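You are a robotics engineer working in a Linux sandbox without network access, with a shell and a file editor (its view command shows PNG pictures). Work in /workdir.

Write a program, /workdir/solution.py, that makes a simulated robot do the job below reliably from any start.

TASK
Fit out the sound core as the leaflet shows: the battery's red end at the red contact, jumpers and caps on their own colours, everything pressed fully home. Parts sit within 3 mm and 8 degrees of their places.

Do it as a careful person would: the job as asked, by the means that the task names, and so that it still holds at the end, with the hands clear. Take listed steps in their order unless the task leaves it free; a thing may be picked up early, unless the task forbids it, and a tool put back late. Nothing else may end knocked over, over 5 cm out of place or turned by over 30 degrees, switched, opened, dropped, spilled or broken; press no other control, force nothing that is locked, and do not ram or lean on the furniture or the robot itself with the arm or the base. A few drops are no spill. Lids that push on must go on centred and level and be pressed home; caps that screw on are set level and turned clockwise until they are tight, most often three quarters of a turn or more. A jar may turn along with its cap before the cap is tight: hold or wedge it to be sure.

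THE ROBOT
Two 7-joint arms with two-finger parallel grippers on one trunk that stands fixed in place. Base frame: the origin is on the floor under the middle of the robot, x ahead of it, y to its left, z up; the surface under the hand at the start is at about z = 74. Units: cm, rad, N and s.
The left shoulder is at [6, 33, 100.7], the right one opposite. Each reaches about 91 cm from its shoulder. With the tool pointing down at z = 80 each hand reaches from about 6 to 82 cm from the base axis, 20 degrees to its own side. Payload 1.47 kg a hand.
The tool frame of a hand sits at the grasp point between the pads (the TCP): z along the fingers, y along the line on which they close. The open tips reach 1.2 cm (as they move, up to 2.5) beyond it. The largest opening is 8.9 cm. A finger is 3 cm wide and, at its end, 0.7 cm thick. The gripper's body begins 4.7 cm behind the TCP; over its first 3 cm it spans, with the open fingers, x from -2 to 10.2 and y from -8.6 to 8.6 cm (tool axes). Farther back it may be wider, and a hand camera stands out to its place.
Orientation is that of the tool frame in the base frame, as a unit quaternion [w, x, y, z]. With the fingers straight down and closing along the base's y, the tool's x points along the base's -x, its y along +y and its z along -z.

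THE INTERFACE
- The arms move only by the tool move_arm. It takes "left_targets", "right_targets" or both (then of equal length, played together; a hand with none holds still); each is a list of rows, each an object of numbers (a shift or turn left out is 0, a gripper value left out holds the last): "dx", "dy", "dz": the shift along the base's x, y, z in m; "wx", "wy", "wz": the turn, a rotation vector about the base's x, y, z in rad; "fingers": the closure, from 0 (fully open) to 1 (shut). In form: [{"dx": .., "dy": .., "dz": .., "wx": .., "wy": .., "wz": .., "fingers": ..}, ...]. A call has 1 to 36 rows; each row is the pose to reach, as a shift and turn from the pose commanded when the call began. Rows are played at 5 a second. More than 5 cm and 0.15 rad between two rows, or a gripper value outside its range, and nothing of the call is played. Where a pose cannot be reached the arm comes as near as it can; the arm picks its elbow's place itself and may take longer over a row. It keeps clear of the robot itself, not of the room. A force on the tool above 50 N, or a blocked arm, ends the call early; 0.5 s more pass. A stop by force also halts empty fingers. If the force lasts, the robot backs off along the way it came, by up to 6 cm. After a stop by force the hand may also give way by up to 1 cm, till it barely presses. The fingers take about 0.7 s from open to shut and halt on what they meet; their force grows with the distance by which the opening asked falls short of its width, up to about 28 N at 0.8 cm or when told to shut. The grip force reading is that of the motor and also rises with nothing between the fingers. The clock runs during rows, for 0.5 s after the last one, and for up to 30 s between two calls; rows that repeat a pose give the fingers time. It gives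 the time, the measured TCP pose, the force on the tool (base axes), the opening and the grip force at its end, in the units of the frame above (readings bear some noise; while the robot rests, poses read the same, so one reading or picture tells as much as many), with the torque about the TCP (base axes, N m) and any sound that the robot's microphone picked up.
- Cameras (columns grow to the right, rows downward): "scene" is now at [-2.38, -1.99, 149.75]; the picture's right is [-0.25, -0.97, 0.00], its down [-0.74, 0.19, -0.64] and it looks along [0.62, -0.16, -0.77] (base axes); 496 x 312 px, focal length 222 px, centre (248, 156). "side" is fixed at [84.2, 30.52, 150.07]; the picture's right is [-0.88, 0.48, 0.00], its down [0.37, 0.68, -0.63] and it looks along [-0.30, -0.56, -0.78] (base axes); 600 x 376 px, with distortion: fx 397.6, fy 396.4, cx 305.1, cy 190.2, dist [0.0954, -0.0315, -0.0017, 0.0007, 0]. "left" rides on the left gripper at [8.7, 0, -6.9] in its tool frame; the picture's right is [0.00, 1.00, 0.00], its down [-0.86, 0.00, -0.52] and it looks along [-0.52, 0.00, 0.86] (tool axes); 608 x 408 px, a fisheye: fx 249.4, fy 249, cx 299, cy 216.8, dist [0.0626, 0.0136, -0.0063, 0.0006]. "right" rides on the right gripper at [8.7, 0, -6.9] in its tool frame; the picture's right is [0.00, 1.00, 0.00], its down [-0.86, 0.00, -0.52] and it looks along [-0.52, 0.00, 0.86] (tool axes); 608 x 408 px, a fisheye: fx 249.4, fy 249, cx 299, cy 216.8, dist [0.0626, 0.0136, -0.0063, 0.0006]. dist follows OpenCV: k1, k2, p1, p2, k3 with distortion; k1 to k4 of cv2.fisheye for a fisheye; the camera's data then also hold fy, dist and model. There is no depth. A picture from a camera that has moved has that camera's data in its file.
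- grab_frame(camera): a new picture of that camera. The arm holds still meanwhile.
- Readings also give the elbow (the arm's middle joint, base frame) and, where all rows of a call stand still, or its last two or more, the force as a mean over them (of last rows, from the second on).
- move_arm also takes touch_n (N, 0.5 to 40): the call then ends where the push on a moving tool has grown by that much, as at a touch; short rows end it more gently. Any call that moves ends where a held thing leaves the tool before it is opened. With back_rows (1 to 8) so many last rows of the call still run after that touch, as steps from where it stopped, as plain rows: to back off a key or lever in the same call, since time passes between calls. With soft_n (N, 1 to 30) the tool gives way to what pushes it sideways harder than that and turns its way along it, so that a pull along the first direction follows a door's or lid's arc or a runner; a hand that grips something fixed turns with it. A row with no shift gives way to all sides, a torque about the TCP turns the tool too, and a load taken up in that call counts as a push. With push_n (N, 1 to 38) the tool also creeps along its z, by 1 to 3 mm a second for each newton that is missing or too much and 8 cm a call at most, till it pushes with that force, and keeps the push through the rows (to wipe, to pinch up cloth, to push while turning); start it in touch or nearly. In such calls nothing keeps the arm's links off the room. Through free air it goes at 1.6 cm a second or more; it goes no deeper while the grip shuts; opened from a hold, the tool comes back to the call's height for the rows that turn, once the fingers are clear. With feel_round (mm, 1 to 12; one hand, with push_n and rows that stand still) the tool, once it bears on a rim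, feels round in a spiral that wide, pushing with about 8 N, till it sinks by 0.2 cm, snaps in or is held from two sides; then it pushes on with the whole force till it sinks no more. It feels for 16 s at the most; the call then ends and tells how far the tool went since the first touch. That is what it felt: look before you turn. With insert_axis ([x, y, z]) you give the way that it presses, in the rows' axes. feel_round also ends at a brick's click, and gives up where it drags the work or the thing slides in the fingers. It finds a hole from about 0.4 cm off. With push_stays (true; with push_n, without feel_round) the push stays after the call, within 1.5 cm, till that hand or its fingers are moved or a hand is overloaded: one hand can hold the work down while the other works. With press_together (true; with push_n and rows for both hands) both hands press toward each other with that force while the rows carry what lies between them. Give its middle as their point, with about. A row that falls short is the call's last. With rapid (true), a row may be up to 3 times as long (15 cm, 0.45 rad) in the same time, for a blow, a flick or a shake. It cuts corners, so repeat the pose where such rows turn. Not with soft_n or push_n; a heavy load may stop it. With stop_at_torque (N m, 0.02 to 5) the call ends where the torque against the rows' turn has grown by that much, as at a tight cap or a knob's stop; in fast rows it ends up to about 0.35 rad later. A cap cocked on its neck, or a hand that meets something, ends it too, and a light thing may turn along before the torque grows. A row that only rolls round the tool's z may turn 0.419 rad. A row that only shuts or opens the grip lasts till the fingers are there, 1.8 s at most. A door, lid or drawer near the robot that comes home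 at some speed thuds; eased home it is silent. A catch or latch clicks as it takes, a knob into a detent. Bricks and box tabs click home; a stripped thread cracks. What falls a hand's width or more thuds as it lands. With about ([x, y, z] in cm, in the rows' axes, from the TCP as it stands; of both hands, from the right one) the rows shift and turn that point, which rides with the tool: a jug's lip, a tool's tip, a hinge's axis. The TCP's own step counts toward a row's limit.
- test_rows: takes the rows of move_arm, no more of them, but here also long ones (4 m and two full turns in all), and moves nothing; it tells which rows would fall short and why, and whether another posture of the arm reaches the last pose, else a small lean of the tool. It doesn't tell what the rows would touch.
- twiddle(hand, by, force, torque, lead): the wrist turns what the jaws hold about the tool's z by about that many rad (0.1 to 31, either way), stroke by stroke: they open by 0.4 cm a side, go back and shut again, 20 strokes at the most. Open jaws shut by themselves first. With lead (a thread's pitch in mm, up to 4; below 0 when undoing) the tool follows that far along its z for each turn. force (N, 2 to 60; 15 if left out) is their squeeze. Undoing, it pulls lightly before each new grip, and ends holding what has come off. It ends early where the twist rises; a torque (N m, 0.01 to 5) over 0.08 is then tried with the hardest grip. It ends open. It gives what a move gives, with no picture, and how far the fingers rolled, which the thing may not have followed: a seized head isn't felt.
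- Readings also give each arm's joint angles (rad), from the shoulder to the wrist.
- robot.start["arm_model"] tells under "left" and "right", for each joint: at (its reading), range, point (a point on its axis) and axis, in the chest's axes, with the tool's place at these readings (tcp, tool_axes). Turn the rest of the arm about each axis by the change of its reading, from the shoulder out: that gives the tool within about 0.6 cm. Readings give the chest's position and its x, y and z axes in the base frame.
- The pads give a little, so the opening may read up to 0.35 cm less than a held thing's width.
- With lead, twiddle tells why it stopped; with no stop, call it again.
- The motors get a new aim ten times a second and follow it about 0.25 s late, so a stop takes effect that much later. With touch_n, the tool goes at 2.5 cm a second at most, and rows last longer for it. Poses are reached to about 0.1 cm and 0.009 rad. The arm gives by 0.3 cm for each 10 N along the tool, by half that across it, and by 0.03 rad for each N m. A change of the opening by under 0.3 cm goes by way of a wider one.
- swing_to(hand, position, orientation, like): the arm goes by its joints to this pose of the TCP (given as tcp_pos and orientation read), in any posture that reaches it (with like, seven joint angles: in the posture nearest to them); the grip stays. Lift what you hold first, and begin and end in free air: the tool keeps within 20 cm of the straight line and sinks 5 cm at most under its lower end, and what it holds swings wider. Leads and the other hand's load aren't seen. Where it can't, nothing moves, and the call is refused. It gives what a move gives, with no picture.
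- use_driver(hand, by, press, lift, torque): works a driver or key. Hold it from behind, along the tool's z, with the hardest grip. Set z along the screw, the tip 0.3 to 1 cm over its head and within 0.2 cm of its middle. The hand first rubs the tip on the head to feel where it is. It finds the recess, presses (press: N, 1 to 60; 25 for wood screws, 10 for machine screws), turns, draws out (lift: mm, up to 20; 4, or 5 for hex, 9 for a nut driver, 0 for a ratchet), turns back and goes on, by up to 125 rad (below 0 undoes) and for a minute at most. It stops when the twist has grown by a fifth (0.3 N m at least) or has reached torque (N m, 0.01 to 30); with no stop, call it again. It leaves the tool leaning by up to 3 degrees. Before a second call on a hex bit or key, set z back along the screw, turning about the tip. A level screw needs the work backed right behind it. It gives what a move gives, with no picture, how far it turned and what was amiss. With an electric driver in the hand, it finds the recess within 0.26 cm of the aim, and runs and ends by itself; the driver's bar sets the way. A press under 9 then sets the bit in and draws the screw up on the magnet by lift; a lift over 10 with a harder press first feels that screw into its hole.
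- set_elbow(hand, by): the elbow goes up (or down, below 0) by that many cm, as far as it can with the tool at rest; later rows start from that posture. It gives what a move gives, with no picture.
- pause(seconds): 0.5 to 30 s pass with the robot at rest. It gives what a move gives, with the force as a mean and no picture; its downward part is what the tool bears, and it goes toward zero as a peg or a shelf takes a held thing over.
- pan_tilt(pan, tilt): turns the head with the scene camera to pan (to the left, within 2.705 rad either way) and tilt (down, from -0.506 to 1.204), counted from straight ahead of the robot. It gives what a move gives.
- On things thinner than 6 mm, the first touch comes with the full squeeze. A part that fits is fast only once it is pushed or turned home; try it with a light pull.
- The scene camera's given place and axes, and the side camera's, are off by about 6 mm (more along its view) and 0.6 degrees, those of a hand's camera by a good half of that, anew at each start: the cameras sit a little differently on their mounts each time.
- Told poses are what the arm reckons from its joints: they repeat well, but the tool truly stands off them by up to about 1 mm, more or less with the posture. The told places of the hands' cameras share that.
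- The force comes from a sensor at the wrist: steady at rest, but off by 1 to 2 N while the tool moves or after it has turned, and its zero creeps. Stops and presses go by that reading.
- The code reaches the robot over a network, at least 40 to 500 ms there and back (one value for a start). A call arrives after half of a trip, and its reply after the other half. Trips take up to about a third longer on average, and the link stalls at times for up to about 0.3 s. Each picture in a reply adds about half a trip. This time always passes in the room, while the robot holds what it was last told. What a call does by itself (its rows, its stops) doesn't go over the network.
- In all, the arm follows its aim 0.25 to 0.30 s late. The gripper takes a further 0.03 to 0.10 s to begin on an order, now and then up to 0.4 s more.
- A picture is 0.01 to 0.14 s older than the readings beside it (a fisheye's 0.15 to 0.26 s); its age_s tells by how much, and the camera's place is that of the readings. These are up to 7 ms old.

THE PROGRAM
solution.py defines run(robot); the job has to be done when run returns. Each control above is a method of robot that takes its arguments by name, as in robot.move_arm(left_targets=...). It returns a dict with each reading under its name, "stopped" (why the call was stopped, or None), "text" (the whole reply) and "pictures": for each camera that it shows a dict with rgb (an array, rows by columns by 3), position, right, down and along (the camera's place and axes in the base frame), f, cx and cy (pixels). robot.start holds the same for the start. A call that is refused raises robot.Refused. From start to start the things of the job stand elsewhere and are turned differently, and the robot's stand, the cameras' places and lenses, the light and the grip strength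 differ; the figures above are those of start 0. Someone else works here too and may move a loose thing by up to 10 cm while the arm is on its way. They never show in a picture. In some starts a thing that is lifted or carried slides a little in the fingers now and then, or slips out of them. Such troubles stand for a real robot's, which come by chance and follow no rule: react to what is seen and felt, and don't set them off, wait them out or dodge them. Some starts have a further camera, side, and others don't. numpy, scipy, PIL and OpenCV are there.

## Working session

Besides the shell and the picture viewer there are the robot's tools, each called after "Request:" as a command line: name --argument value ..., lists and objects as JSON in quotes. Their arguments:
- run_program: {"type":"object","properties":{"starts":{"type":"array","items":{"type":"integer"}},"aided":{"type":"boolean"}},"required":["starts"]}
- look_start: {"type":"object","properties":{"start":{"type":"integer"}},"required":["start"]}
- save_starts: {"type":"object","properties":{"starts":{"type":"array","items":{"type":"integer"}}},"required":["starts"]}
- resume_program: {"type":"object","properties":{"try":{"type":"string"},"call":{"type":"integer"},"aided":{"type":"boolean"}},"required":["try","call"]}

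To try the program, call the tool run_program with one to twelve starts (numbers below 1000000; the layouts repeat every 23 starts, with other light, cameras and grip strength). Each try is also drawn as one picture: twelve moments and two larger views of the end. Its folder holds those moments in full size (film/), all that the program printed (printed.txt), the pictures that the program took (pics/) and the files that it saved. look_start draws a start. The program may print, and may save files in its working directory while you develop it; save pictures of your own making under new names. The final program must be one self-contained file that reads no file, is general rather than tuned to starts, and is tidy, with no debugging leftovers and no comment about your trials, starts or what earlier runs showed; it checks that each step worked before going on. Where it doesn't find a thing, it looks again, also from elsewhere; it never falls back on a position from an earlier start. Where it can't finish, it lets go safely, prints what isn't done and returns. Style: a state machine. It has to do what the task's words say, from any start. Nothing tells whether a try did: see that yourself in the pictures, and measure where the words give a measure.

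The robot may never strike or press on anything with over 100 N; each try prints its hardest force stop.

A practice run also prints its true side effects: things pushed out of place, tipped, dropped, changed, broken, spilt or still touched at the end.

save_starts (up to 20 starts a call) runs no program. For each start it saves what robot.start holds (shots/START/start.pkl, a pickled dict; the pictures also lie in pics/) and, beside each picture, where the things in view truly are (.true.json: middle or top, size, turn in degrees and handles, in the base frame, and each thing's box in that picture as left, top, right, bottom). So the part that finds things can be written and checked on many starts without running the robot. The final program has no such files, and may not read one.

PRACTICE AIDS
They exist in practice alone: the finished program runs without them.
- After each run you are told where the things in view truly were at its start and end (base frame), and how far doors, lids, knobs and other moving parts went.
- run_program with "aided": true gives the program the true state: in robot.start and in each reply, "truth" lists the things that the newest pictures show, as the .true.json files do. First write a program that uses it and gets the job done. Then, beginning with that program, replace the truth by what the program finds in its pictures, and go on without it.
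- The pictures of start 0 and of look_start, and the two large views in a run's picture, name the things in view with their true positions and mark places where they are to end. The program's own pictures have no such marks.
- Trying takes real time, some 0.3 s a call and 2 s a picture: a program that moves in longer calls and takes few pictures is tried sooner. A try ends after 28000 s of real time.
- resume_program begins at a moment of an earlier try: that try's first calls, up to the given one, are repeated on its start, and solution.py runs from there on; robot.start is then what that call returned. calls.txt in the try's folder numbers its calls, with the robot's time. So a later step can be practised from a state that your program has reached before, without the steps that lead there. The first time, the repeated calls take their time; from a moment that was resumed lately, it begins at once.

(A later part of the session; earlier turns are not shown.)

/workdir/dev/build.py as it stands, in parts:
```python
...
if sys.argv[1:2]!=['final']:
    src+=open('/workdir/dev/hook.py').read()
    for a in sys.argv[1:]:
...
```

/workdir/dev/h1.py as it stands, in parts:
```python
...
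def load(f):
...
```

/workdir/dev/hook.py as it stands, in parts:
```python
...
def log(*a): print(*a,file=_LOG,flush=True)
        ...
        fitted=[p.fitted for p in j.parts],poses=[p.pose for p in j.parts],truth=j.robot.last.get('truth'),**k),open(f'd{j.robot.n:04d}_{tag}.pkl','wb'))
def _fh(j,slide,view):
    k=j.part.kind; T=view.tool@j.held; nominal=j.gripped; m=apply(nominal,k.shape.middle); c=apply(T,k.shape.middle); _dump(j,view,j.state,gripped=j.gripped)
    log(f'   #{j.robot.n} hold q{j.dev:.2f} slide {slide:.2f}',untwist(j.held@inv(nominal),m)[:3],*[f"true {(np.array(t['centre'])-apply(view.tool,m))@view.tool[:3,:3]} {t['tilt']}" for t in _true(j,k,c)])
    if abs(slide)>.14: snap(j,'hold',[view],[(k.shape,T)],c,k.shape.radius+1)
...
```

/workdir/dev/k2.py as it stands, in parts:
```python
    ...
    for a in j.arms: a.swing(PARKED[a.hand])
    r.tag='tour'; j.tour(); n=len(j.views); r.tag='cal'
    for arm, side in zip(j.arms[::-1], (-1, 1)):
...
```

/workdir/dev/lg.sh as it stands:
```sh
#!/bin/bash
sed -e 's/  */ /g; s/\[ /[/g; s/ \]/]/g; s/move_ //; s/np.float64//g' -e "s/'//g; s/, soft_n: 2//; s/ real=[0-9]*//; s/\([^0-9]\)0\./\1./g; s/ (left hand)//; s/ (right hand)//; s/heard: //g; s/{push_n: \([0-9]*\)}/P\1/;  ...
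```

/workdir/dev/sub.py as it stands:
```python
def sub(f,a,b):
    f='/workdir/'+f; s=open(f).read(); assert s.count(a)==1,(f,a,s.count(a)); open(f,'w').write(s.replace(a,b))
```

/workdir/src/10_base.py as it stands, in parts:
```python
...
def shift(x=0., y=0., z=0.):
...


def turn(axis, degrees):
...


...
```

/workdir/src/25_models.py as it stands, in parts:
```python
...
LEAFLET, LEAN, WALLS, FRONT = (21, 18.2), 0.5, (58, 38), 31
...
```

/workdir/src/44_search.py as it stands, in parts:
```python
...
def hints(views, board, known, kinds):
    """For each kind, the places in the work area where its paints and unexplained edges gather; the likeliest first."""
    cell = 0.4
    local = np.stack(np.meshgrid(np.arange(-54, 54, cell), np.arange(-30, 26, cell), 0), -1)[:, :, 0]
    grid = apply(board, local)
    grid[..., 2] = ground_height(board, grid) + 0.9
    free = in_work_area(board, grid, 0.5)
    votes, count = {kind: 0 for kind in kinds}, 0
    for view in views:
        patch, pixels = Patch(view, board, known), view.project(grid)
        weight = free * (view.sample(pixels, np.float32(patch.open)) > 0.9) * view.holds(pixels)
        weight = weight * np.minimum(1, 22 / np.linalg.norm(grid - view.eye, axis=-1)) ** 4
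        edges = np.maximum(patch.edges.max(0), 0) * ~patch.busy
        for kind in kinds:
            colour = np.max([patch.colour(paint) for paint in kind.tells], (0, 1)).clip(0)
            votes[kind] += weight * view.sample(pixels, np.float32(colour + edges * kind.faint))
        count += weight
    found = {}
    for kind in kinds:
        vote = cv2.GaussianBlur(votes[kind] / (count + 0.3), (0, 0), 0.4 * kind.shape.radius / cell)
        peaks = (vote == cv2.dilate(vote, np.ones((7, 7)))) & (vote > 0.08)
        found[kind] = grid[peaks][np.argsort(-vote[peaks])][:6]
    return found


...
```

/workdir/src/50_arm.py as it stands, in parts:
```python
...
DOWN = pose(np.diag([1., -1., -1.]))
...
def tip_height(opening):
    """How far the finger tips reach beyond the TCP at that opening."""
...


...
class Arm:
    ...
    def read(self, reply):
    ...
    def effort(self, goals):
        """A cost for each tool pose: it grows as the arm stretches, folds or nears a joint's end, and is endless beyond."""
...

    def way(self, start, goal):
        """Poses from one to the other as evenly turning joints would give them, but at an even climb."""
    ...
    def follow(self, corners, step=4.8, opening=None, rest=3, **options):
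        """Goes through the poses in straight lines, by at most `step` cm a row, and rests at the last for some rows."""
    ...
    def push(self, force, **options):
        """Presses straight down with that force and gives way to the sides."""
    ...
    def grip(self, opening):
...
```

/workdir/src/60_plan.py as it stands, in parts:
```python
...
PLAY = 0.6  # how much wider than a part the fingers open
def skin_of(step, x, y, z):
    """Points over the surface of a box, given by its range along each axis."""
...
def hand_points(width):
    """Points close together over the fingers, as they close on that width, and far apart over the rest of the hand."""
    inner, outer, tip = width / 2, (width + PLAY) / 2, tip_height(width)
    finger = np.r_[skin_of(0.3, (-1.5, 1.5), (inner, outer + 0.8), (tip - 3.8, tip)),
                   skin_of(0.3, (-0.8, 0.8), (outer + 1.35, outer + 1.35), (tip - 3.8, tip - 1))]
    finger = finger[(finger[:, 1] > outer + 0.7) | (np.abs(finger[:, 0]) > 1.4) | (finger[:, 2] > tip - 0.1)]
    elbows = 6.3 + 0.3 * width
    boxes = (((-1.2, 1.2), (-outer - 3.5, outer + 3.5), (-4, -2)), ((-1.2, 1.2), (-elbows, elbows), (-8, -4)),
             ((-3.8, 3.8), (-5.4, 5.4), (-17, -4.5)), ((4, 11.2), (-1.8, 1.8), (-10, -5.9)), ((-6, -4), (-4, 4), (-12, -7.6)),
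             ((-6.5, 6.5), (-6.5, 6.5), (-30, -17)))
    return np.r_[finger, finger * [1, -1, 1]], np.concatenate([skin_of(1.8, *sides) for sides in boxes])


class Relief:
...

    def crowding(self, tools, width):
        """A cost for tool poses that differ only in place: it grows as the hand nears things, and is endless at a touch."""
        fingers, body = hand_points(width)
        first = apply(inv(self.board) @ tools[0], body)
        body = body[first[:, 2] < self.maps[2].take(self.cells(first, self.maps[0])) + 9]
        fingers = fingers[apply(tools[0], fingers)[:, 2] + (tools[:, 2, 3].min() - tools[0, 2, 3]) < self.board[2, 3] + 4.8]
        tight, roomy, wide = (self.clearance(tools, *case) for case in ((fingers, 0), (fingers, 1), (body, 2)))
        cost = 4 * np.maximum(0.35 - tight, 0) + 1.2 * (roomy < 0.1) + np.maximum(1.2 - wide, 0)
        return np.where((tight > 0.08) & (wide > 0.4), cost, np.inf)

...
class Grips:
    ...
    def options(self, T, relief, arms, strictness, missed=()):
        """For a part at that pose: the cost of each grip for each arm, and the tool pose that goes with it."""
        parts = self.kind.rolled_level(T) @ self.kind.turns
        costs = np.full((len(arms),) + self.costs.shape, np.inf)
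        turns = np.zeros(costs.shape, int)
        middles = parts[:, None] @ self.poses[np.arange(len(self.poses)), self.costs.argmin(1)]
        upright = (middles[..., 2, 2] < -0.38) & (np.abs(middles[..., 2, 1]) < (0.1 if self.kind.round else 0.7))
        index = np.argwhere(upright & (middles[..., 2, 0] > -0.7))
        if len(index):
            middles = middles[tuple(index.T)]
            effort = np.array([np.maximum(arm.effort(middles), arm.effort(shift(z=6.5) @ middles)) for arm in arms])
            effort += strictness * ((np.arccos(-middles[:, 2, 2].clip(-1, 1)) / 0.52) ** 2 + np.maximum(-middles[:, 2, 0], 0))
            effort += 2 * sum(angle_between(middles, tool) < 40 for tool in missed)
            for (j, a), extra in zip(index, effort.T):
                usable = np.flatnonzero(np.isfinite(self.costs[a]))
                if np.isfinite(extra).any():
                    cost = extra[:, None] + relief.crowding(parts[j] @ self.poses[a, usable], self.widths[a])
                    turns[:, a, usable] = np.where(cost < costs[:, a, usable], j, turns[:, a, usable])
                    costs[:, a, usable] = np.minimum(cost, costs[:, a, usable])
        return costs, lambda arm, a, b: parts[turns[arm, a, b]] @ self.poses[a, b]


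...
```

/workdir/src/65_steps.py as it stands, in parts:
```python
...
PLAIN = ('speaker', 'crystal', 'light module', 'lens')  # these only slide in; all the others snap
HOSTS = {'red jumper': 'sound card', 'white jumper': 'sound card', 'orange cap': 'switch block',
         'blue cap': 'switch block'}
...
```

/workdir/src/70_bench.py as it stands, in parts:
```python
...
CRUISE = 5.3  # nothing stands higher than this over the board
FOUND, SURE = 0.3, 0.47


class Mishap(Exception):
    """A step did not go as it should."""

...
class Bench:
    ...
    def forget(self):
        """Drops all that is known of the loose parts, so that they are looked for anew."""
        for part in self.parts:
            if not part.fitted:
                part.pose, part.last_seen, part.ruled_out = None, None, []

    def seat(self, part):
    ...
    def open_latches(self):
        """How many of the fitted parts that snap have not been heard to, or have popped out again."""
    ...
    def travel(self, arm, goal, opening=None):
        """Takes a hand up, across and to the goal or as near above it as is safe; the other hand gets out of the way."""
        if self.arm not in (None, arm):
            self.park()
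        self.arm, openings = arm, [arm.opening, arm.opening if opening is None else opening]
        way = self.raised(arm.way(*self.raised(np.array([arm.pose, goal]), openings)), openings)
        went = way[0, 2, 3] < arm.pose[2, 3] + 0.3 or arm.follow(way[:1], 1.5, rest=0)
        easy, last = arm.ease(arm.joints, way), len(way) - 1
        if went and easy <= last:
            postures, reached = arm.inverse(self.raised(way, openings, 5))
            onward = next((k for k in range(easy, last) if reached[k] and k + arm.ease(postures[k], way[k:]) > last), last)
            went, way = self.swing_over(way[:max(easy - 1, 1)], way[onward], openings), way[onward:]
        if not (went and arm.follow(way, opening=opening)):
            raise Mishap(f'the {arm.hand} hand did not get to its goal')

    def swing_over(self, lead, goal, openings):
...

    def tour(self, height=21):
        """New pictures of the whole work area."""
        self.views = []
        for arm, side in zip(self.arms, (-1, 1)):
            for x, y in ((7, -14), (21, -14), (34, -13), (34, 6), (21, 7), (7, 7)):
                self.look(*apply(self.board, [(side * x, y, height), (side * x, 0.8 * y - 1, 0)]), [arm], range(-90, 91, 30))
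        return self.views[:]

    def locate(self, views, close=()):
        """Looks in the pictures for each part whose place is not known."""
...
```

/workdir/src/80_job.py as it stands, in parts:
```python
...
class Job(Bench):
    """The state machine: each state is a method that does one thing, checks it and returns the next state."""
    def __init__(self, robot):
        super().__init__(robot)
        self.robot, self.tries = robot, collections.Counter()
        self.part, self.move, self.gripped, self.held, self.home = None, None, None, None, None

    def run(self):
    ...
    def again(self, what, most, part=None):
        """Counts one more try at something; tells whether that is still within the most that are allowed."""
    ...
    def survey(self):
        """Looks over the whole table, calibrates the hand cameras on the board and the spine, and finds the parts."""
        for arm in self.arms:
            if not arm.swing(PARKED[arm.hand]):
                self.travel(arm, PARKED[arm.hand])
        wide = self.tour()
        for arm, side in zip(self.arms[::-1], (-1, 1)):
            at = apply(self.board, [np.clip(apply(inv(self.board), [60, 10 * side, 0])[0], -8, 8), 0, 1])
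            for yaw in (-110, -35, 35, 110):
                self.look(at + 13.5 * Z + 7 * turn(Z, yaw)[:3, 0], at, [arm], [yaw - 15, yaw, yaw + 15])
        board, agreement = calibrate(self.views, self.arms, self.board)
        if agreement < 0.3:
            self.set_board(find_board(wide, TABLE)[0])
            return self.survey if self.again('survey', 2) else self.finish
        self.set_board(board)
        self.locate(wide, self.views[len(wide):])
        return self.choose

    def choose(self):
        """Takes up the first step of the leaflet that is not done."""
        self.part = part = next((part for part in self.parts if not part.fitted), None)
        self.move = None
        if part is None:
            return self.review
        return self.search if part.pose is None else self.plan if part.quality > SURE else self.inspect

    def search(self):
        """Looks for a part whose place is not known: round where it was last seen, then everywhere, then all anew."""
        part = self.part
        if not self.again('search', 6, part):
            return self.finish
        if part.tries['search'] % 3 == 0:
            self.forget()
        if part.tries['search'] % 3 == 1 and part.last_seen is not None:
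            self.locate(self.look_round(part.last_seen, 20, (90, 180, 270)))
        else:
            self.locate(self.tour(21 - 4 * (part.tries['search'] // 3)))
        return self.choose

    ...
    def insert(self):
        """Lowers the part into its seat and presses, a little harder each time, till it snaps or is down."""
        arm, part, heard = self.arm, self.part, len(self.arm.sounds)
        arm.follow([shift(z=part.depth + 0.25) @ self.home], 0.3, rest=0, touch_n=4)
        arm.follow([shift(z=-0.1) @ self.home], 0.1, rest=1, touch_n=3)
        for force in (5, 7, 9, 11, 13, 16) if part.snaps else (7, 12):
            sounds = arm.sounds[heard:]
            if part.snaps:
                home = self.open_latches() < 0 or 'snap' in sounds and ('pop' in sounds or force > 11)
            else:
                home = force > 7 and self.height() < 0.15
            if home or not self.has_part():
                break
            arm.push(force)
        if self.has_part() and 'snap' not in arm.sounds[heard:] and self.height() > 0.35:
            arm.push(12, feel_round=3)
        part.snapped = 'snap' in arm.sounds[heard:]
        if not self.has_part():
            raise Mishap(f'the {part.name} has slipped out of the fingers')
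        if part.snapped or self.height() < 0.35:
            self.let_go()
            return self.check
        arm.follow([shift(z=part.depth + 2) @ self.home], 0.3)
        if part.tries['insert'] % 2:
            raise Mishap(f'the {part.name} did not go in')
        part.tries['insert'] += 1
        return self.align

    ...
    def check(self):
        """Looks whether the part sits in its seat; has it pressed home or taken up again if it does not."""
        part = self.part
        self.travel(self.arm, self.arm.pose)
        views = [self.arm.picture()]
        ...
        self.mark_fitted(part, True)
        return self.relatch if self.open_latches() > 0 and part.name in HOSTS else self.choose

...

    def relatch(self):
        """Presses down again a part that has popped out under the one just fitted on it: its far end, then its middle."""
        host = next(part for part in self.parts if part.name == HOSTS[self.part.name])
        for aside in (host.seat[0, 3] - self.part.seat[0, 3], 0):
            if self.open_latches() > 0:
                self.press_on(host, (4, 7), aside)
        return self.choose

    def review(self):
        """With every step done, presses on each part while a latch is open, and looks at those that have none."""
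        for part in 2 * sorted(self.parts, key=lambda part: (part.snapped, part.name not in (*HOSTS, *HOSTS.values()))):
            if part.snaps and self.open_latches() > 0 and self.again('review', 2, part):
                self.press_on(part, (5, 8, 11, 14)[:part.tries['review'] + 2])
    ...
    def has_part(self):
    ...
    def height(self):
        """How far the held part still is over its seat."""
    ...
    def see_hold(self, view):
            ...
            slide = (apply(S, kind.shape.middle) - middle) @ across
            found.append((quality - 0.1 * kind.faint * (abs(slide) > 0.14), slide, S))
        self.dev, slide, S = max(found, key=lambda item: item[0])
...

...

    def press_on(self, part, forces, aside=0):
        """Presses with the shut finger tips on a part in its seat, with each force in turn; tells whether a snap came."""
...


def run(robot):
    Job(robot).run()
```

```bash
cd /workdir/runs; grep -h "held thi" 019_start{6,8}/log.txt | cut -c1-330; bash ../dev/lg.sh 019_start6/log.txt | awk '/^plan .battery/{p=1} p' | grep -v swing | cut -c1-150 | head -24; sed -n '60,161p' ../src/40_colour.py
```

```text
   #68 move_ {} F [-1.7  1.6  0.3] o 0.0  STOP stopped in row 1 (right hand): the held thing left the tool; the commanded pose is now the measured one
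   #149 move_ {} F [-0.8 -1.   0.4] o 0.0  STOP stopped in row 7 (left hand): the held thing left the tool; the commanded pose is now the measured one
plan [battery] #62 t=145
 right 1.8 30/-0y-2 > 30/0y90 True
pick [battery] #62 t=145
 #65 T5 F [-.5 .2 -.1] o 2.41 
 #66 G F [-.1 .6 -.6] o 1.76 
 hover q.68 [-.08 -.13 .] [. . .1]
carry [battery] #66 t=156
 #68 G F [-1.7 1.6 .3] o .0 STOP stopped in row 1: the held thing left the tool; the commanded pose is now the measured one
 MISHAP the right hand did not get to its goal
recover [battery] #68 t=158
 #69 G F [-.1 -.1 .2] o .0 
 #70 G F [-.3 .1 .1] o 2.41 
search [battery] #70 t=161
 q [] missing [battery]
search [battery] #76 t=172
 q [] missing [battery]
search [battery] #102 t=218
 q [-.08, -.01, .51, .54, .71, .53, .67, .63, .64, .64, .65, .76, .76, .41, .06, .24, .13, .07, .04, .5] missing [battery]
search [battery] #128 t=263
 q [] missing [battery]
search [battery] #156 t=338
 q [] missing [battery]
search [battery] #182 t=385
 q [-.13, -.11, -.25, .25, -.09, -.13, .33, .06, -.01, .31, -.22, -.06, -.06, .03, -.2, .03, -.12, .66, .66, .58, .63, .62, .77, .75, .41, .13, .17, .
    sheet = eye + way * ((LEAFLET[1] - 0.3 + LEAN * BOARD[2] - eye @ facing) / np.maximum(way @ facing, 1e-3))[..., None]
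    leaflet = (np.abs(sheet[..., 0]) < LEAFLET[0] + 0.3) & (sheet[..., 2] > -BOARD[2])
    return beyond, rim, leaflet | ~in_work_area(board, foot, 0), shown


def in_work_area(board, points, margin):
    x, y = np.moveaxis(apply(inv(board), points), -1, 0)[:2]
    return (np.abs(x) < WALLS[0] - margin) & (y > margin - FRONT) & (y < WALLS[1] - margin) & (
        (y < LEAFLET[1] - 0.3 - margin) | (np.abs(x) > LEAFLET[0] + 0.3 + margin))


def lighting(view, board):
    """How exposure, shade and colour cast shift the tones over a picture, by the look of the table and the board."""
    if view.light is None:
        height, width = view.rgb.shape[:2]
        pixels = np.stack(np.meshgrid(np.arange(2, width, 4), np.arange(2, height, 4)), -1)
        beyond, rim, other, shown = backdrop(view, board, pixels)
        off = np.log(cv2.resize(view.rgb, None, fx=0.25, fy=0.25, interpolation=cv2.INTER_AREA) + 8) @ TONES
        off -= (beyond < 0)[..., None] * np.float32(PAINTS['tan'][:3])
        usable = shown & ~rim & ~other & (beyond > 4.5 - BOARD[1])
        light = np.median(off[usable], axis=0) if usable.any() else np.zeros(3)
        for tolerance, blur in ((0.6, 14), (0.3, 9), (0.15, 6)):
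            weight = usable * np.exp(-(((off - light) / [tolerance, 0.07, 0.09]) ** 2).sum(-1))
            light = (cv2.GaussianBlur(off * weight[..., None], (0, 0), blur) + 0.03 * light) / (
                cv2.GaussianBlur(weight, (0, 0), blur)[..., None] + 0.03)
        view.light = np.float32(light)
    return cv2.resize(view.light, None, fx=4, fy=4)


class Patch:
    """A piece of a picture as maps: where each paint shows other than expected, and where edges run in each direction."""

    def __init__(self, view, board, known, points=None):
        height, width = view.rgb.shape[:2]
        corners = np.array([[0, 0], [width, height]]) if points is None else view.project(points)
        self.low = np.clip(corners.min(0) - 6, 0, [width - 8, height - 8]).astype(int)
        high = np.clip(corners.max(0) + 6, self.low + 8, [width, height]).astype(int)
        self.view, self.size = view, high - self.low
        piece = np.s_[self.low[1]:high[1], self.low[0]:high[0]]
        tones = np.log(view.rgb[piece] + 8) @ TONES - lighting(view, board)[piece]
        beyond, rim, other, self.shown = backdrop(view, board, np.stack(np.meshgrid(*map(np.arange, self.low, high)), -1))
        expected = {'tan': (beyond < 0.15), 'table': beyond > -0.15, 'white': other, 'black': other}
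        self.busy, self.open = rim | other, self.shown & ~other
        for shape, T in known:
            for paint in shape.paint_names:
                mask = self.cover(apply(T, shape.skin[shape.skin_paint == paint]), 0.3)
                expected[paint], self.busy = expected.get(paint, False) | mask, self.busy | mask
        self.suits = dict(zip(PAINTS, likelihoods(tones)))
        usual = np.max([np.where(mask, self.suits[paint].max(0), -99) for paint, mask in expected.items()], 0)
        self.rival = np.maximum(usual, np.max([suit.max(0) for suit in self.suits.values()], 0) - 2.5)
        smooth = cv2.GaussianBlur(tones * np.float32([1, 0.8, 0.8]), (0, 0), 1.)
        dx, dy = (cv2.Sobel(smooth, cv2.CV_32F, *order, ksize=1, scale=0.5) for order in ((1, 0), (0, 1)))
        xx, xy, yy = ((a * b) @ np.ones(3, np.float32) for a, b in ((dx, dx), (dx, dy), (dy, dy)))
        angles = np.arange(8, dtype=np.float32)[:, None, None] * np.float32(np.pi / 8)
        slopes = np.sqrt(np.abs(np.cos(angles) ** 2 * xx + np.sin(2 * angles) * xy + np.sin(angles) ** 2 * yy))
        slopes = np.maximum(slopes - np.roll(slopes, 4, 0), 0) ** 2
        self.edges = self.shown * (slopes / (slopes + 0.02 ** 2) - np.where(self.busy, 0.5, 0.25).astype(np.float32))

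    def colour(self, paint):
        """From -1 to 1, how much each pixel speaks for a side face and for a top face of that paint."""
        least = {'steel': [-0.15, -0.15], 'white': [-0.15, -1]}.get(paint, [-1, -1])
        return self.shown * np.clip((self.suits[paint] - self.rival) / 2.5, np.float32(least)[:, None, None], 1)

    def cover(self, points, radius):
        """The pixels within that many cm of the points."""
        mask = np.zeros(self.size[::-1], np.uint8)
        at = (self.view.project(points) - self.low).round().astype(int)
        inside = ((at >= -5) & (at < self.size + 5)).all(1)
        if inside.any():
            mask[tuple(np.clip(at[inside], 0, self.size - 1).T[::-1])] = 1
            reach = int(radius * self.view.focal[0] / np.linalg.norm(points[inside] - self.view.eye, axis=1).min())
            mask = cv2.dilate(mask, cv2.getStructuringElement(cv2.MORPH_ELLIPSE, (2 * reach + 1,) * 2))
        return mask > 0

    def scores(self, kind, poses, shifts, hiders=()):
        """How well the part suits the picture in each pose at each shift, and the most that it could."""
        view, shape = self.view, kind.shape
        middle = apply(poses, shape.middle).mean(0)
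        moves = (view.project(middle + shifts) - view.project(middle)).round().astype(int)
        pad = np.abs(moves).max() + 1
        maps = np.pad(np.concatenate([self.edges, *map(self.colour, shape.paint_names)]), [(0, 0), (pad, pad), (pad, pad)])
        strides = np.array([1, maps.shape[2]])
        layer_of = 8 + 2 * np.searchsorted(shape.paint_names, shape.skin_paint)
        found, most = np.zeros((len(poses), len(shifts))), np.zeros(len(poses))
        for k, T in enumerate(poses):
            eye = apply(inv(T), view.eye)
            facing = np.einsum('ni,ni->n', shape.skin_normal, unit(eye - shape.skin))
            skin = np.flatnonzero(facing > 0.15)[::2]
            skin = skin[~shape.hides(eye, shape.skin[skin])]
            index, at, across, rim = shape.outline(eye)
            points = apply(T, np.r_[shape.skin[skin], at])
            pixels = view.project(points)
            normal = view.project(apply(T, at + 0.01 * across)) - pixels[len(skin):]
            layers = np.r_[layer_of[skin] + (shape.skin_normal[skin] @ T[2, :3] > 0.6), np.round(np.arctan2(normal[:, 1], normal[:, 0]) * 8 / np.pi).astype(int) % 8]
            length = shape.span[index] * np.linalg.norm(np.cross(shape.along[index], unit(eye - at)), axis=1)
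            weights = np.r_[2 * shape.skin_area * facing[skin], length * np.where(rim, 0.4, 0.2)].astype(np.float32)
            weights *= view.clear(points, hiders) if hiders else 1
            pixels = np.clip((pixels - self.low).round().astype(int), -1, self.size)
            places = layers * maps[0].size + (pixels + pad) @ strides
            found[k] = weights @ maps.take(places[:, None] + moves @ strides, mode='clip')
            most[k] = weights @ np.pad(self.shown, 1)[pixels[:, 1] + 1, pixels[:, 0] + 1]
        return found, most
```

View /workdir/runs/019_start6/film.png

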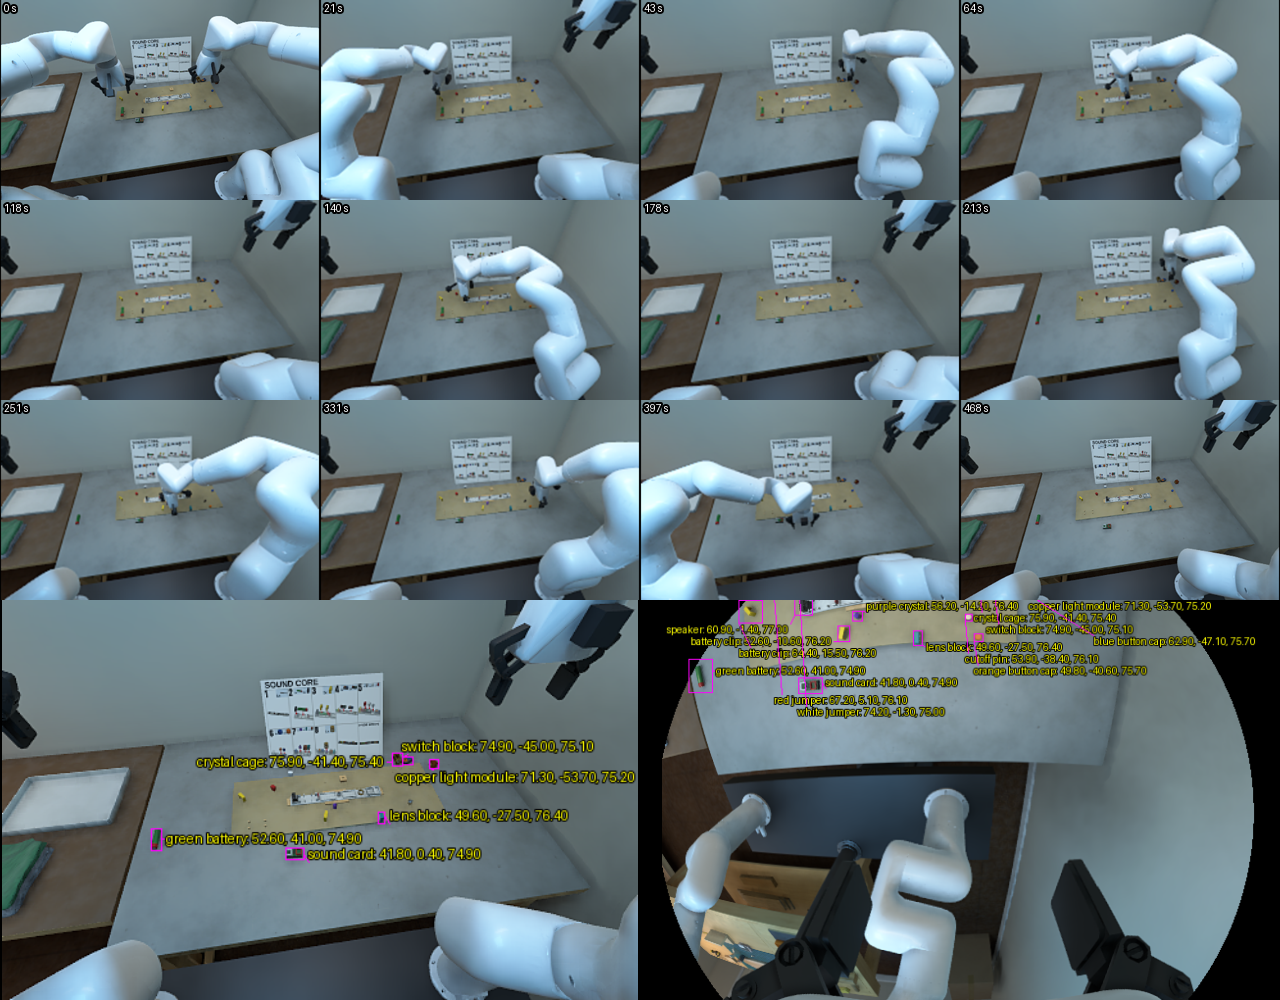

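```bash
cd /workdir/runs; grep -h -E "hold q" 019*/log.txt 017*/log.txt | bash ../dev/lg.sh | awk '{s=$5; if (s<0) s=-s; if (s>.09) print}' | cut -c1-120; echo; grep -h -E "seated q" 019*/log.txt | bash ../dev/lg.sh | awk '{q=substr($3,2)+0; h=substr($4,2)+0; if (q<.27||h>.17) print}' | cut -c1-100 | head -20;  bash ../dev/lg.sh 019_start9/log.txt | awk '/^plan .battery/{p=1} /^insert .battery/{p=0} p' | cut -c1-150; grep -h "spine a" 019*/log.txt | awk '{print substr($2,2)}' | sort -n | head -3 | tr '\n' ' '
```

```text
 #370 hold q.47 slide .20 [.15 -.01 .13] true [-.07 -.02 .23] 0
 #237 hold q.20 slide -.93 [-.69 -.01 -.63] true [.09 -.1 -.05] 1
 #369 hold q.49 slide .11 [.09 .01 .07] true [.04 . .05] 1
 #110 hold q.48 slide .13 [.1 -.01 .08] true [.08 -.04 .11] 2
 #287 hold q.19 slide -.10 [-.08 -.03 -.07] true [-.04 -.05 -.31] 0

 #165 seated q.21 h.05 true [.09 .05 .04] -90.0 0
 #180 seated q.25 h.06 true [-.01 .15 .04] -90.0 0
 #305 seated q.50 h.22 true [.03 .12 -.11] 90.0 0
 #201 seated q.14 h.56 true [-.03 .02 .1] 90.0 0
 #220 seated q.20 h.26 true [.01 .05 .16] 52.0 0
 #308 seated q.43 h.43 true [.06 . -.06] 90.0 90
 #239 seated q.23 h.08 true [-.07 .02 .22] -90.0 0
 #229 seated q.24 h.18 true [-.05 -.02 .12] -81.0 1
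 #322 seated q.40 h.47 true [.02 -.07 -.01] 90.0 0
 #191 seated q.19 h.08 true [-.03 -.01 .13] -90.0 0
 #298 seated q.48 h.29 true [-.01 -.01 -.06] -90.0 0
 #246 seated q.19 h-.09 true [-.07 .04 .12] 90.0 0
 #288 seated q.23 h.17 true [-.04 .01 .02] 63.0 0
plan [battery] #63 t=152
 left 6.48 -0/-0y78 > 0/0y-30 False
pick [battery] #63 t=152
 hover q-.33 [.01 .02 .] [. . .5]
inspect [battery] #66 t=175
 q [-.27]
search [battery] #71 t=185
 #78 swing {hand: right} F [1.1 .1 -.8] o 8.88 q [.29 .95 .81 1.22 -.74 1.07 .34] > [.68 .78 .02 1.25 .25 .92 -.49] 
 q [.68] missing []
plan [battery] #80 t=207
 left 1.8 -30/0y14 > -30/0y-90 True
pick [battery] #80 t=207
 #83 swing {hand: left} F [-.5 -3.2 .8] o 8.88 q [-1.01 -.3 .76 1.65 .23 1.85 -.21] > [-.13 .01 .13 1.64 .08 1.7 .07] 
 #86 T5 F [-.2 .1 .2] o 2.37 
 #87 G F [-.1 .3 -.1] o 1.79 
 hover q.77 [-.04 -.01 -.01] [. . .1]
carry [battery] #87 t=226
align [battery] #89 t=232
 #90 T4 F [. . -.4] o 1.79 
 #91 hold q.56 slide -.01 [-.01 . -.01] true [.12 -.06 -.16] 11
 spine a.73 [.03 .03 .02] [. . -.3]
0.46 0.49 0.51 
```

```bash
cd /workdir; python - <<'E'
import sys; sys.path.insert(0,'dev')
from sub import sub
s=open('src/80_job.py').read()
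a=s.index("        for force in (5, 7, 9, 11, 13, 16) if"); b=s.index("        if not self.has_part():\n            raise Mishap(f'the {part.name} has slipped")
s=s[:a]+'''        for force in (5, 7, 9, 11, 13, 16) if part.snaps else (7, 12):
            home = 'snap' in arm.sounds[heard:] if part.snaps else force > 7 and self.height() < 0.15
            if self.has_part() and not home:
                arm.push(force)
        if self.has_part() and 'snap' not in arm.sounds[heard:] and self.height() > 0.35:
            arm.push(12, feel_round=3)
        part.snapped = 'snap' in arm.sounds[heard:]
'''+s[b:]
a=s.index("    def relatch("); b=s.index("        for part in self.parts:\n            if part.name in PLAIN")
s=s[:a]+'''    def relatch(self):
        """Presses home again what has popped out: the part under the one just fitted, that one itself, or a neighbour."""
        fitted = self.part
        self.close_latches(lambda part: (part.name != HOSTS.get(fitted.name), np.abs(part.seat - fitted.seat).sum()),
                           (4,), self.were_open)
        return self.choose

    def review(self):
        """With every step done, presses on each part while a latch is open, and looks at those that have none."""
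        for forces in ((4,), (4, 8, 12), (4, 7)) if self.again('review', 1) else ():
            self.close_latches(lambda part: (part.snapped, part.name not in HOSTS.values()), forces)
'''+s[b:]
a=s.index("    def press_on("); b=s.index("\n\ndef run(robot)")
s=s[:a]+'''    def close_latches(self, order, forces, allowed=0):
        """Presses on the fitted parts that snap, in that order, for as long as too many latches are open."""
        for part in sorted((part for part in self.parts if part.fitted and part.snaps), key=order):
            if self.open_latches() > allowed:
                self.press_on(part, forces)

    def press_on(self, part, forces):
        """Presses on a part in its seat with each force in turn; tells whether it snapped.

        The shut finger tips press on its top. A part that carries others is gripped by its sides instead.
        """
        gripped, (_, half_width, top) = part.name in HOSTS.values(), part.kind.shape.high
        opening, tips, yaws = (2 * half_width + PLAY, part.depth + 0.2, [0, 180]) if gripped else (0, top, [90, -90])
        tools = self.seat(part) @ shift(z=tips + tip_height(opening)) @ turn(Z, yaws) @ DOWN
        cost, arm, tool = min(((cost, arm, tool) for arm in self.arms
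                               for cost, tool in zip(arm.effort(shift(z=3) @ tools), tools)), key=lambda way: way[0])
        heard = len(arm.sounds)
        if np.isfinite(cost):
            self.travel(arm, tool, opening)
            self.home = tool
            if gripped:
                ready = arm.follow([shift(z=3) @ tool, tool], 0.4, rest=1, touch_n=3) and arm.grip(0)
            else:
                ready = not arm.follow([shift(z=1) @ tool, shift(z=-0.2) @ tool], 0.2, rest=1, touch_n=3) or True
            for force in forces:
                if ready and 'snap' not in arm.sounds[heard:]:
                    arm.push(force)
            if gripped:
                arm.grip(opening)
            self.travel(arm, arm.pose)
        return 'snap' in arm.sounds[heard:]
'''+s[b:]
s=s.replace('''            if gripped:
                ready = arm.follow([shift(z=3) @ tool, tool], 0.4, rest=1, touch_n=3) and arm.grip(0)
            else:
                ready = not arm.follow([shift(z=1) @ tool, shift(z=-0.2) @ tool], 0.2, rest=1, touch_n=3) or True
            for force in forces:
                if ready and 'snap' not in arm.sounds[heard:]:
                    arm.push(force)
            if gripped:
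                arm.grip(opening)
''','''            arm.follow([shift(z=top - tips + 1) @ tool, shift(z=-0.1) @ tool], 0.2, rest=1, touch_n=3)
            if self.height() < 0.7:
                arm.grip(0)
                for force in forces:
                    if 'snap' not in arm.sounds[heard:]:
                        arm.push(force)
                arm.grip(opening)
''')
s=s.replace("return self.relatch if self.open_latches() > 0 and part.name in HOSTS else self.choose","return self.relatch if self.open_latches() > self.were_open else self.choose")
s=s.replace("        self.move = None\n        if part is None:","        self.move, self.were_open = None, max(self.open_latches(), 0)\n        if part is None:")
s=s.replace("self.part, self.move, self.gripped, self.held, self.home = None, None, None, None, None","self.part, self.move, self.gripped, self.held, self.home, self.were_open = None, None, None, None, None, 0")
s=s.replace("self.locate(self.tour(21 - 4 * (part.tries['search'] // 3)))","self.locate(self.tour(INNER_STOPS + OUTER_STOPS, 21 - 3 * (part.tries['search'] // 3)))")
s=s.replace("wide = self.tour()","wide = self.tour(INNER_STOPS, 21)")
open('src/80_job.py','w').write(s)
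sub('src/70_bench.py','''    def tour(self, height=21):
        """New pictures of the whole work area."""''','''    def tour(self, stops, height):
        """New pictures from over those places, with each arm on its own side."""''')
sub('src/70_bench.py',"for x, y in ((7, -14), (21, -14), (34, -13), (34, 6), (21, 7), (7, 7)):","for x, y in stops:")
sub('src/70_bench.py',"FOUND, SURE = 0.3, 0.47\n","""FOUND, SURE = 0.3, 0.47
# Places to look from, along and across the board: over where parts are laid out, and over where they may roll.
INNER_STOPS = ((7, -14), (21, -14), (34, -13), (34, 6), (21, 7), (7, 7))
OUTER_STOPS = ((30, 19), (47, 12), (48, -6), (46, -23), (28, -26), (9, -26))
""")
sub('src/70_bench.py',"""        if not (went and arm.follow(way, opening=opening)):
            raise Mishap(f'the {arm.hand} hand did not get to its goal')
""","""        if not (went and arm.follow(way, 2.5 if len(self.load) else 4.8, opening)):
            raise Mishap(f'the {arm.hand} hand did not get to its goal ({arm.reply["stopped"] or "out of reach"})')
""")
sub('src/44_search.py',"np.arange(-54, 54, cell), np.arange(-30, 26, cell)","np.arange(-WALLS[0], WALLS[0], cell), np.arange(-FRONT, 32, cell)")
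sub('src/60_plan.py',"""                   skin_of(0.3, (-0.8, 0.8), (outer + 1.35, outer + 1.35), (tip - 3.8, tip - 1))]
""","""                   skin_of(0.3, (-0.8, 0.8), (outer + 1.15, outer + 1.15), (tip - 0.7, tip - 0.4)),
                   skin_of(0.3, (-0.8, 0.8), (outer + 1.4, outer + 1.4), (tip - 3.8, tip - 0.9))]
""")
sub('src/60_plan.py',"def crowding(self, tools, width):","def crowding(self, tools, width, strictness):")
sub('src/60_plan.py',"+ 1.2 * (roomy < 0.1) +","+ (0.8 + 0.8 * strictness) * (roomy < 0.1) +")
sub('src/60_plan.py',"self.poses[a, usable], self.widths[a])","self.poses[a, usable], self.widths[a], strictness)")
sub('dev/k2.py',"j.tour()","j.tour(INNER_STOPS,21)")
E
cat dev/h2.py; cd dev; OMP_NUM_THREADS=1 python k2.py "SURVEYED[:8]"
```

```text
from h1 import *
def held2(b,view,gripped):
    kind=b.part.kind; T=view.tool@gripped
    middle, closer = apply(T, kind.shape.middle), view.tool[:3, 1]
    ray = unit(middle - view.eye); across = np.cross(closer, ray)
    axes = np.kron(np.eye(2), np.array([across, closer, ray]).T)
    search = Search(kind, middle, 1.2, [view], b.board, b.things(b.part)); K=axes @ spread((0.1, 0.1, 0.002), (0.3, 0.1, 0.3)) @ axes.T
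    r=[search.refine(shift(*t*across)@T,K) for t in np.arange(-.9,.91,.15)]
    f=lambda S:untwist(S@inv(T),middle)[:3]@across
    return np.array([(s,q,f(S)) for s,q,S in r]),across
out=[]
for f in sorted(glob.glob('/workdir/runs/013_start*/d*_carry.pkl')+glob.glob('/workdir/runs/013_start*/d*_align.pkl'))[int(sys.argv[1])::2]:
    d,b,v=load(f); a,ac=held2(b,v,d['gripped'])
    dn=v.tool[:3,:3].T@-Z; G=shift(*-.4*dn)@d['gripped']; a2,ac=held2(b,v,G)
    out.append((f[14:],b.part.kind.name,a,a2,-.4*ac[2]))
pickle.dump(out,open(f'h1_{sys.argv[1]}.pkl','wb'))
  swing unreachable pick clip [[ 1.005  0.293  0.     2.188 -1.819  0.713  2.383]] [45.169  9.846 87.865]
0 (12, 20) 32s moves 136 swings {'park': 2, 'cal': 1, 'carry battery': 1, 'pick clip': 1, 'carry clip': 1} regrips ['clip']
1 (12, 20) 55s moves 172 swings {'park': 2, 'cal': 1, 'pick battery': 1, 'carry red jumper': 1, 'insp red jumper': 1} regrips ['clip', 'clip', 'red jumper', 'red jumper']
2 (12, 20) 20s moves 121 swings {'park': 2, 'cal': 1, 'pick clip': 1} regrips []
3 (12, 20) 43s moves 156 swings {'park': 2, 'cal': 1, 'pick switch block': 1, 'pick red jumper': 1} regrips ['clip', 'clip', 'light module']
  swing unreachable pick cage [[ 1.236  0.601  0.     1.725 -1.345  1.014  2.18 ]] [ 42.196 -20.872  87.932]
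4 (12, 20) 66s moves 158 swings {'park': 2, 'cal': 1, 'pick battery': 1, 'pick white jumper': 1, 'pick cage': 1, 'carry cage': 1} regrips ['sound card', 'switch block', 'white jumper']
5 (12, 20) 39s moves 138 swings {'park': 2, 'cal': 1, 'carry battery': 1, 'pick clip': 1, 'insp red jumper': 1} regrips ['red jumper']
6 (12, 20) 38s moves 132 swings {'park': 2, 'cal': 1} regrips ['cage']
8 (12, 20) 45s moves 147 swings {'park': 2, 'cal': 1, 'pick battery': 1, 'insp blue cap': 1, 'pick blue cap': 1} regrips ['blue cap', 'blue cap']
```

```bash
cd /workdir/dev; export OMP_NUM_THREADS=1 OPENBLAS_NUM_THREADS=1; sed -e 's#glob.glob(./workdir/runs/013_start\*/d\*_carry.pkl.)+glob.glob(./workdir/runs/013_start\*/d\*_align.pkl.)#glob.glob("/workdir/runs/01[79]_start*/d*_align.pkl")#' h2.py > h3.py; python h3.py 0 & python h3.py 1; wait; python - <<'E'
import pickle,numpy as np,collections
o=pickle.load(open('h1_0.pkl','rb'))+pickle.load(open('h1_1.pkl','rb')); print(len(o))
M=collections.defaultdict(list);D=collections.defaultdict(list)
for f,k,a,a2,t in o:
    g=lambda a:(a[abs(a[:,2])<=.14,1].max(initial=-.2),a[abs(a[:,2])>.14,1].max(initial=-.2))
    n,r=g(a); M[k].append(r-n); n2,r2=g(a2); D[k].append(r2-n2)
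    if r-n>0: print(f,k,round(n,2),round(r,2),a[a[:,1].argmax(),2].round(2))
for k in M: print(k[:8].ljust(8),'none',np.sort(M[k])[::-1][:4].round(2),'slid',np.sort(D[k])[:4].round(2))
E
```

```text
162
019_start13/d0211_align.pkl cutoff pin 0.22 0.27 1.0
019_start18/d0237_align.pkl orange cap 0.19 0.2 -0.93
017_start4/d0292_align.pkl cutoff pin 0.28 0.28 1.02
019_start15/d0370_align.pkl light module 0.31 0.47 0.2
019_start9/d0277_align.pkl cutoff pin 0.18 0.22 0.9
speaker  none [-0.07 -0.07 -0.09 -0.1 ] slid [0.18 0.18 0.19 0.23]
clip     none [-0.05 -0.08 -0.08 -0.09] slid [0.05 0.06 0.06 0.07]
sound ca none [-0.13 -0.13 -0.15 -0.16] slid [-0.08  0.16  0.17  0.18]
red jump none [-0.   -0.02 -0.08 -0.09] slid [0.02 0.15 0.16 0.18]
cutoff p none [ 0.06  0.03  0.   -0.02] slid [-0.12 -0.12  0.18  0.2 ]
battery  none [-0.04 -0.04 -0.05 -0.05] slid [-0.14 -0.04 -0.03 -0.02]
switch b none [-0.15 -0.17 -0.17 -0.17] slid [-0.21  0.23  0.23  0.24]
white ju none [-0.01 -0.02 -0.02 -0.02] slid [-0.09  0.07  0.12  0.12]
orange c none [ 0.   -0.01 -0.02 -0.03] slid [0.2  0.2  0.21 0.23]
crystal  none [-0.23 -0.26 -0.27 -0.28] slid [0.21 0.23 0.25 0.28]
lens     none [-0.15 -0.17 -0.18 -0.19] slid [0.1  0.15 0.24 0.32]
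blue cap none [-0.03 -0.13 -0.14 -0.16] slid [0.2  0.24 0.24 0.25]
light mo none [ 0.17 -0.01 -0.04 -0.05] slid [0.09 0.1  0.13 0.13]
cage     none [-0.08 -0.12 -0.12 -0.15] slid [0.09 0.1  0.13 0.14]
```

```bash
cd /workdir; python - <<'E'
import sys; sys.path.insert(0,'dev')
from sub import sub
sub('src/80_job.py',"quality - 0.1 * kind.faint * (abs(slide) > 0.14)","quality - (0.1 if kind.faint else 0.04) * (abs(slide) > 0.14)")
sub('dev/hook.py',"def _fh(","def _po(self,part,forces,f=Job.press_on):\n    log('   press_on',part.name,part.seat[0,3]); return f(self,part,forces)\nJob.press_on=_po\ndef _fh(")
E
python dev/build.py
```

```text
(no output)
```

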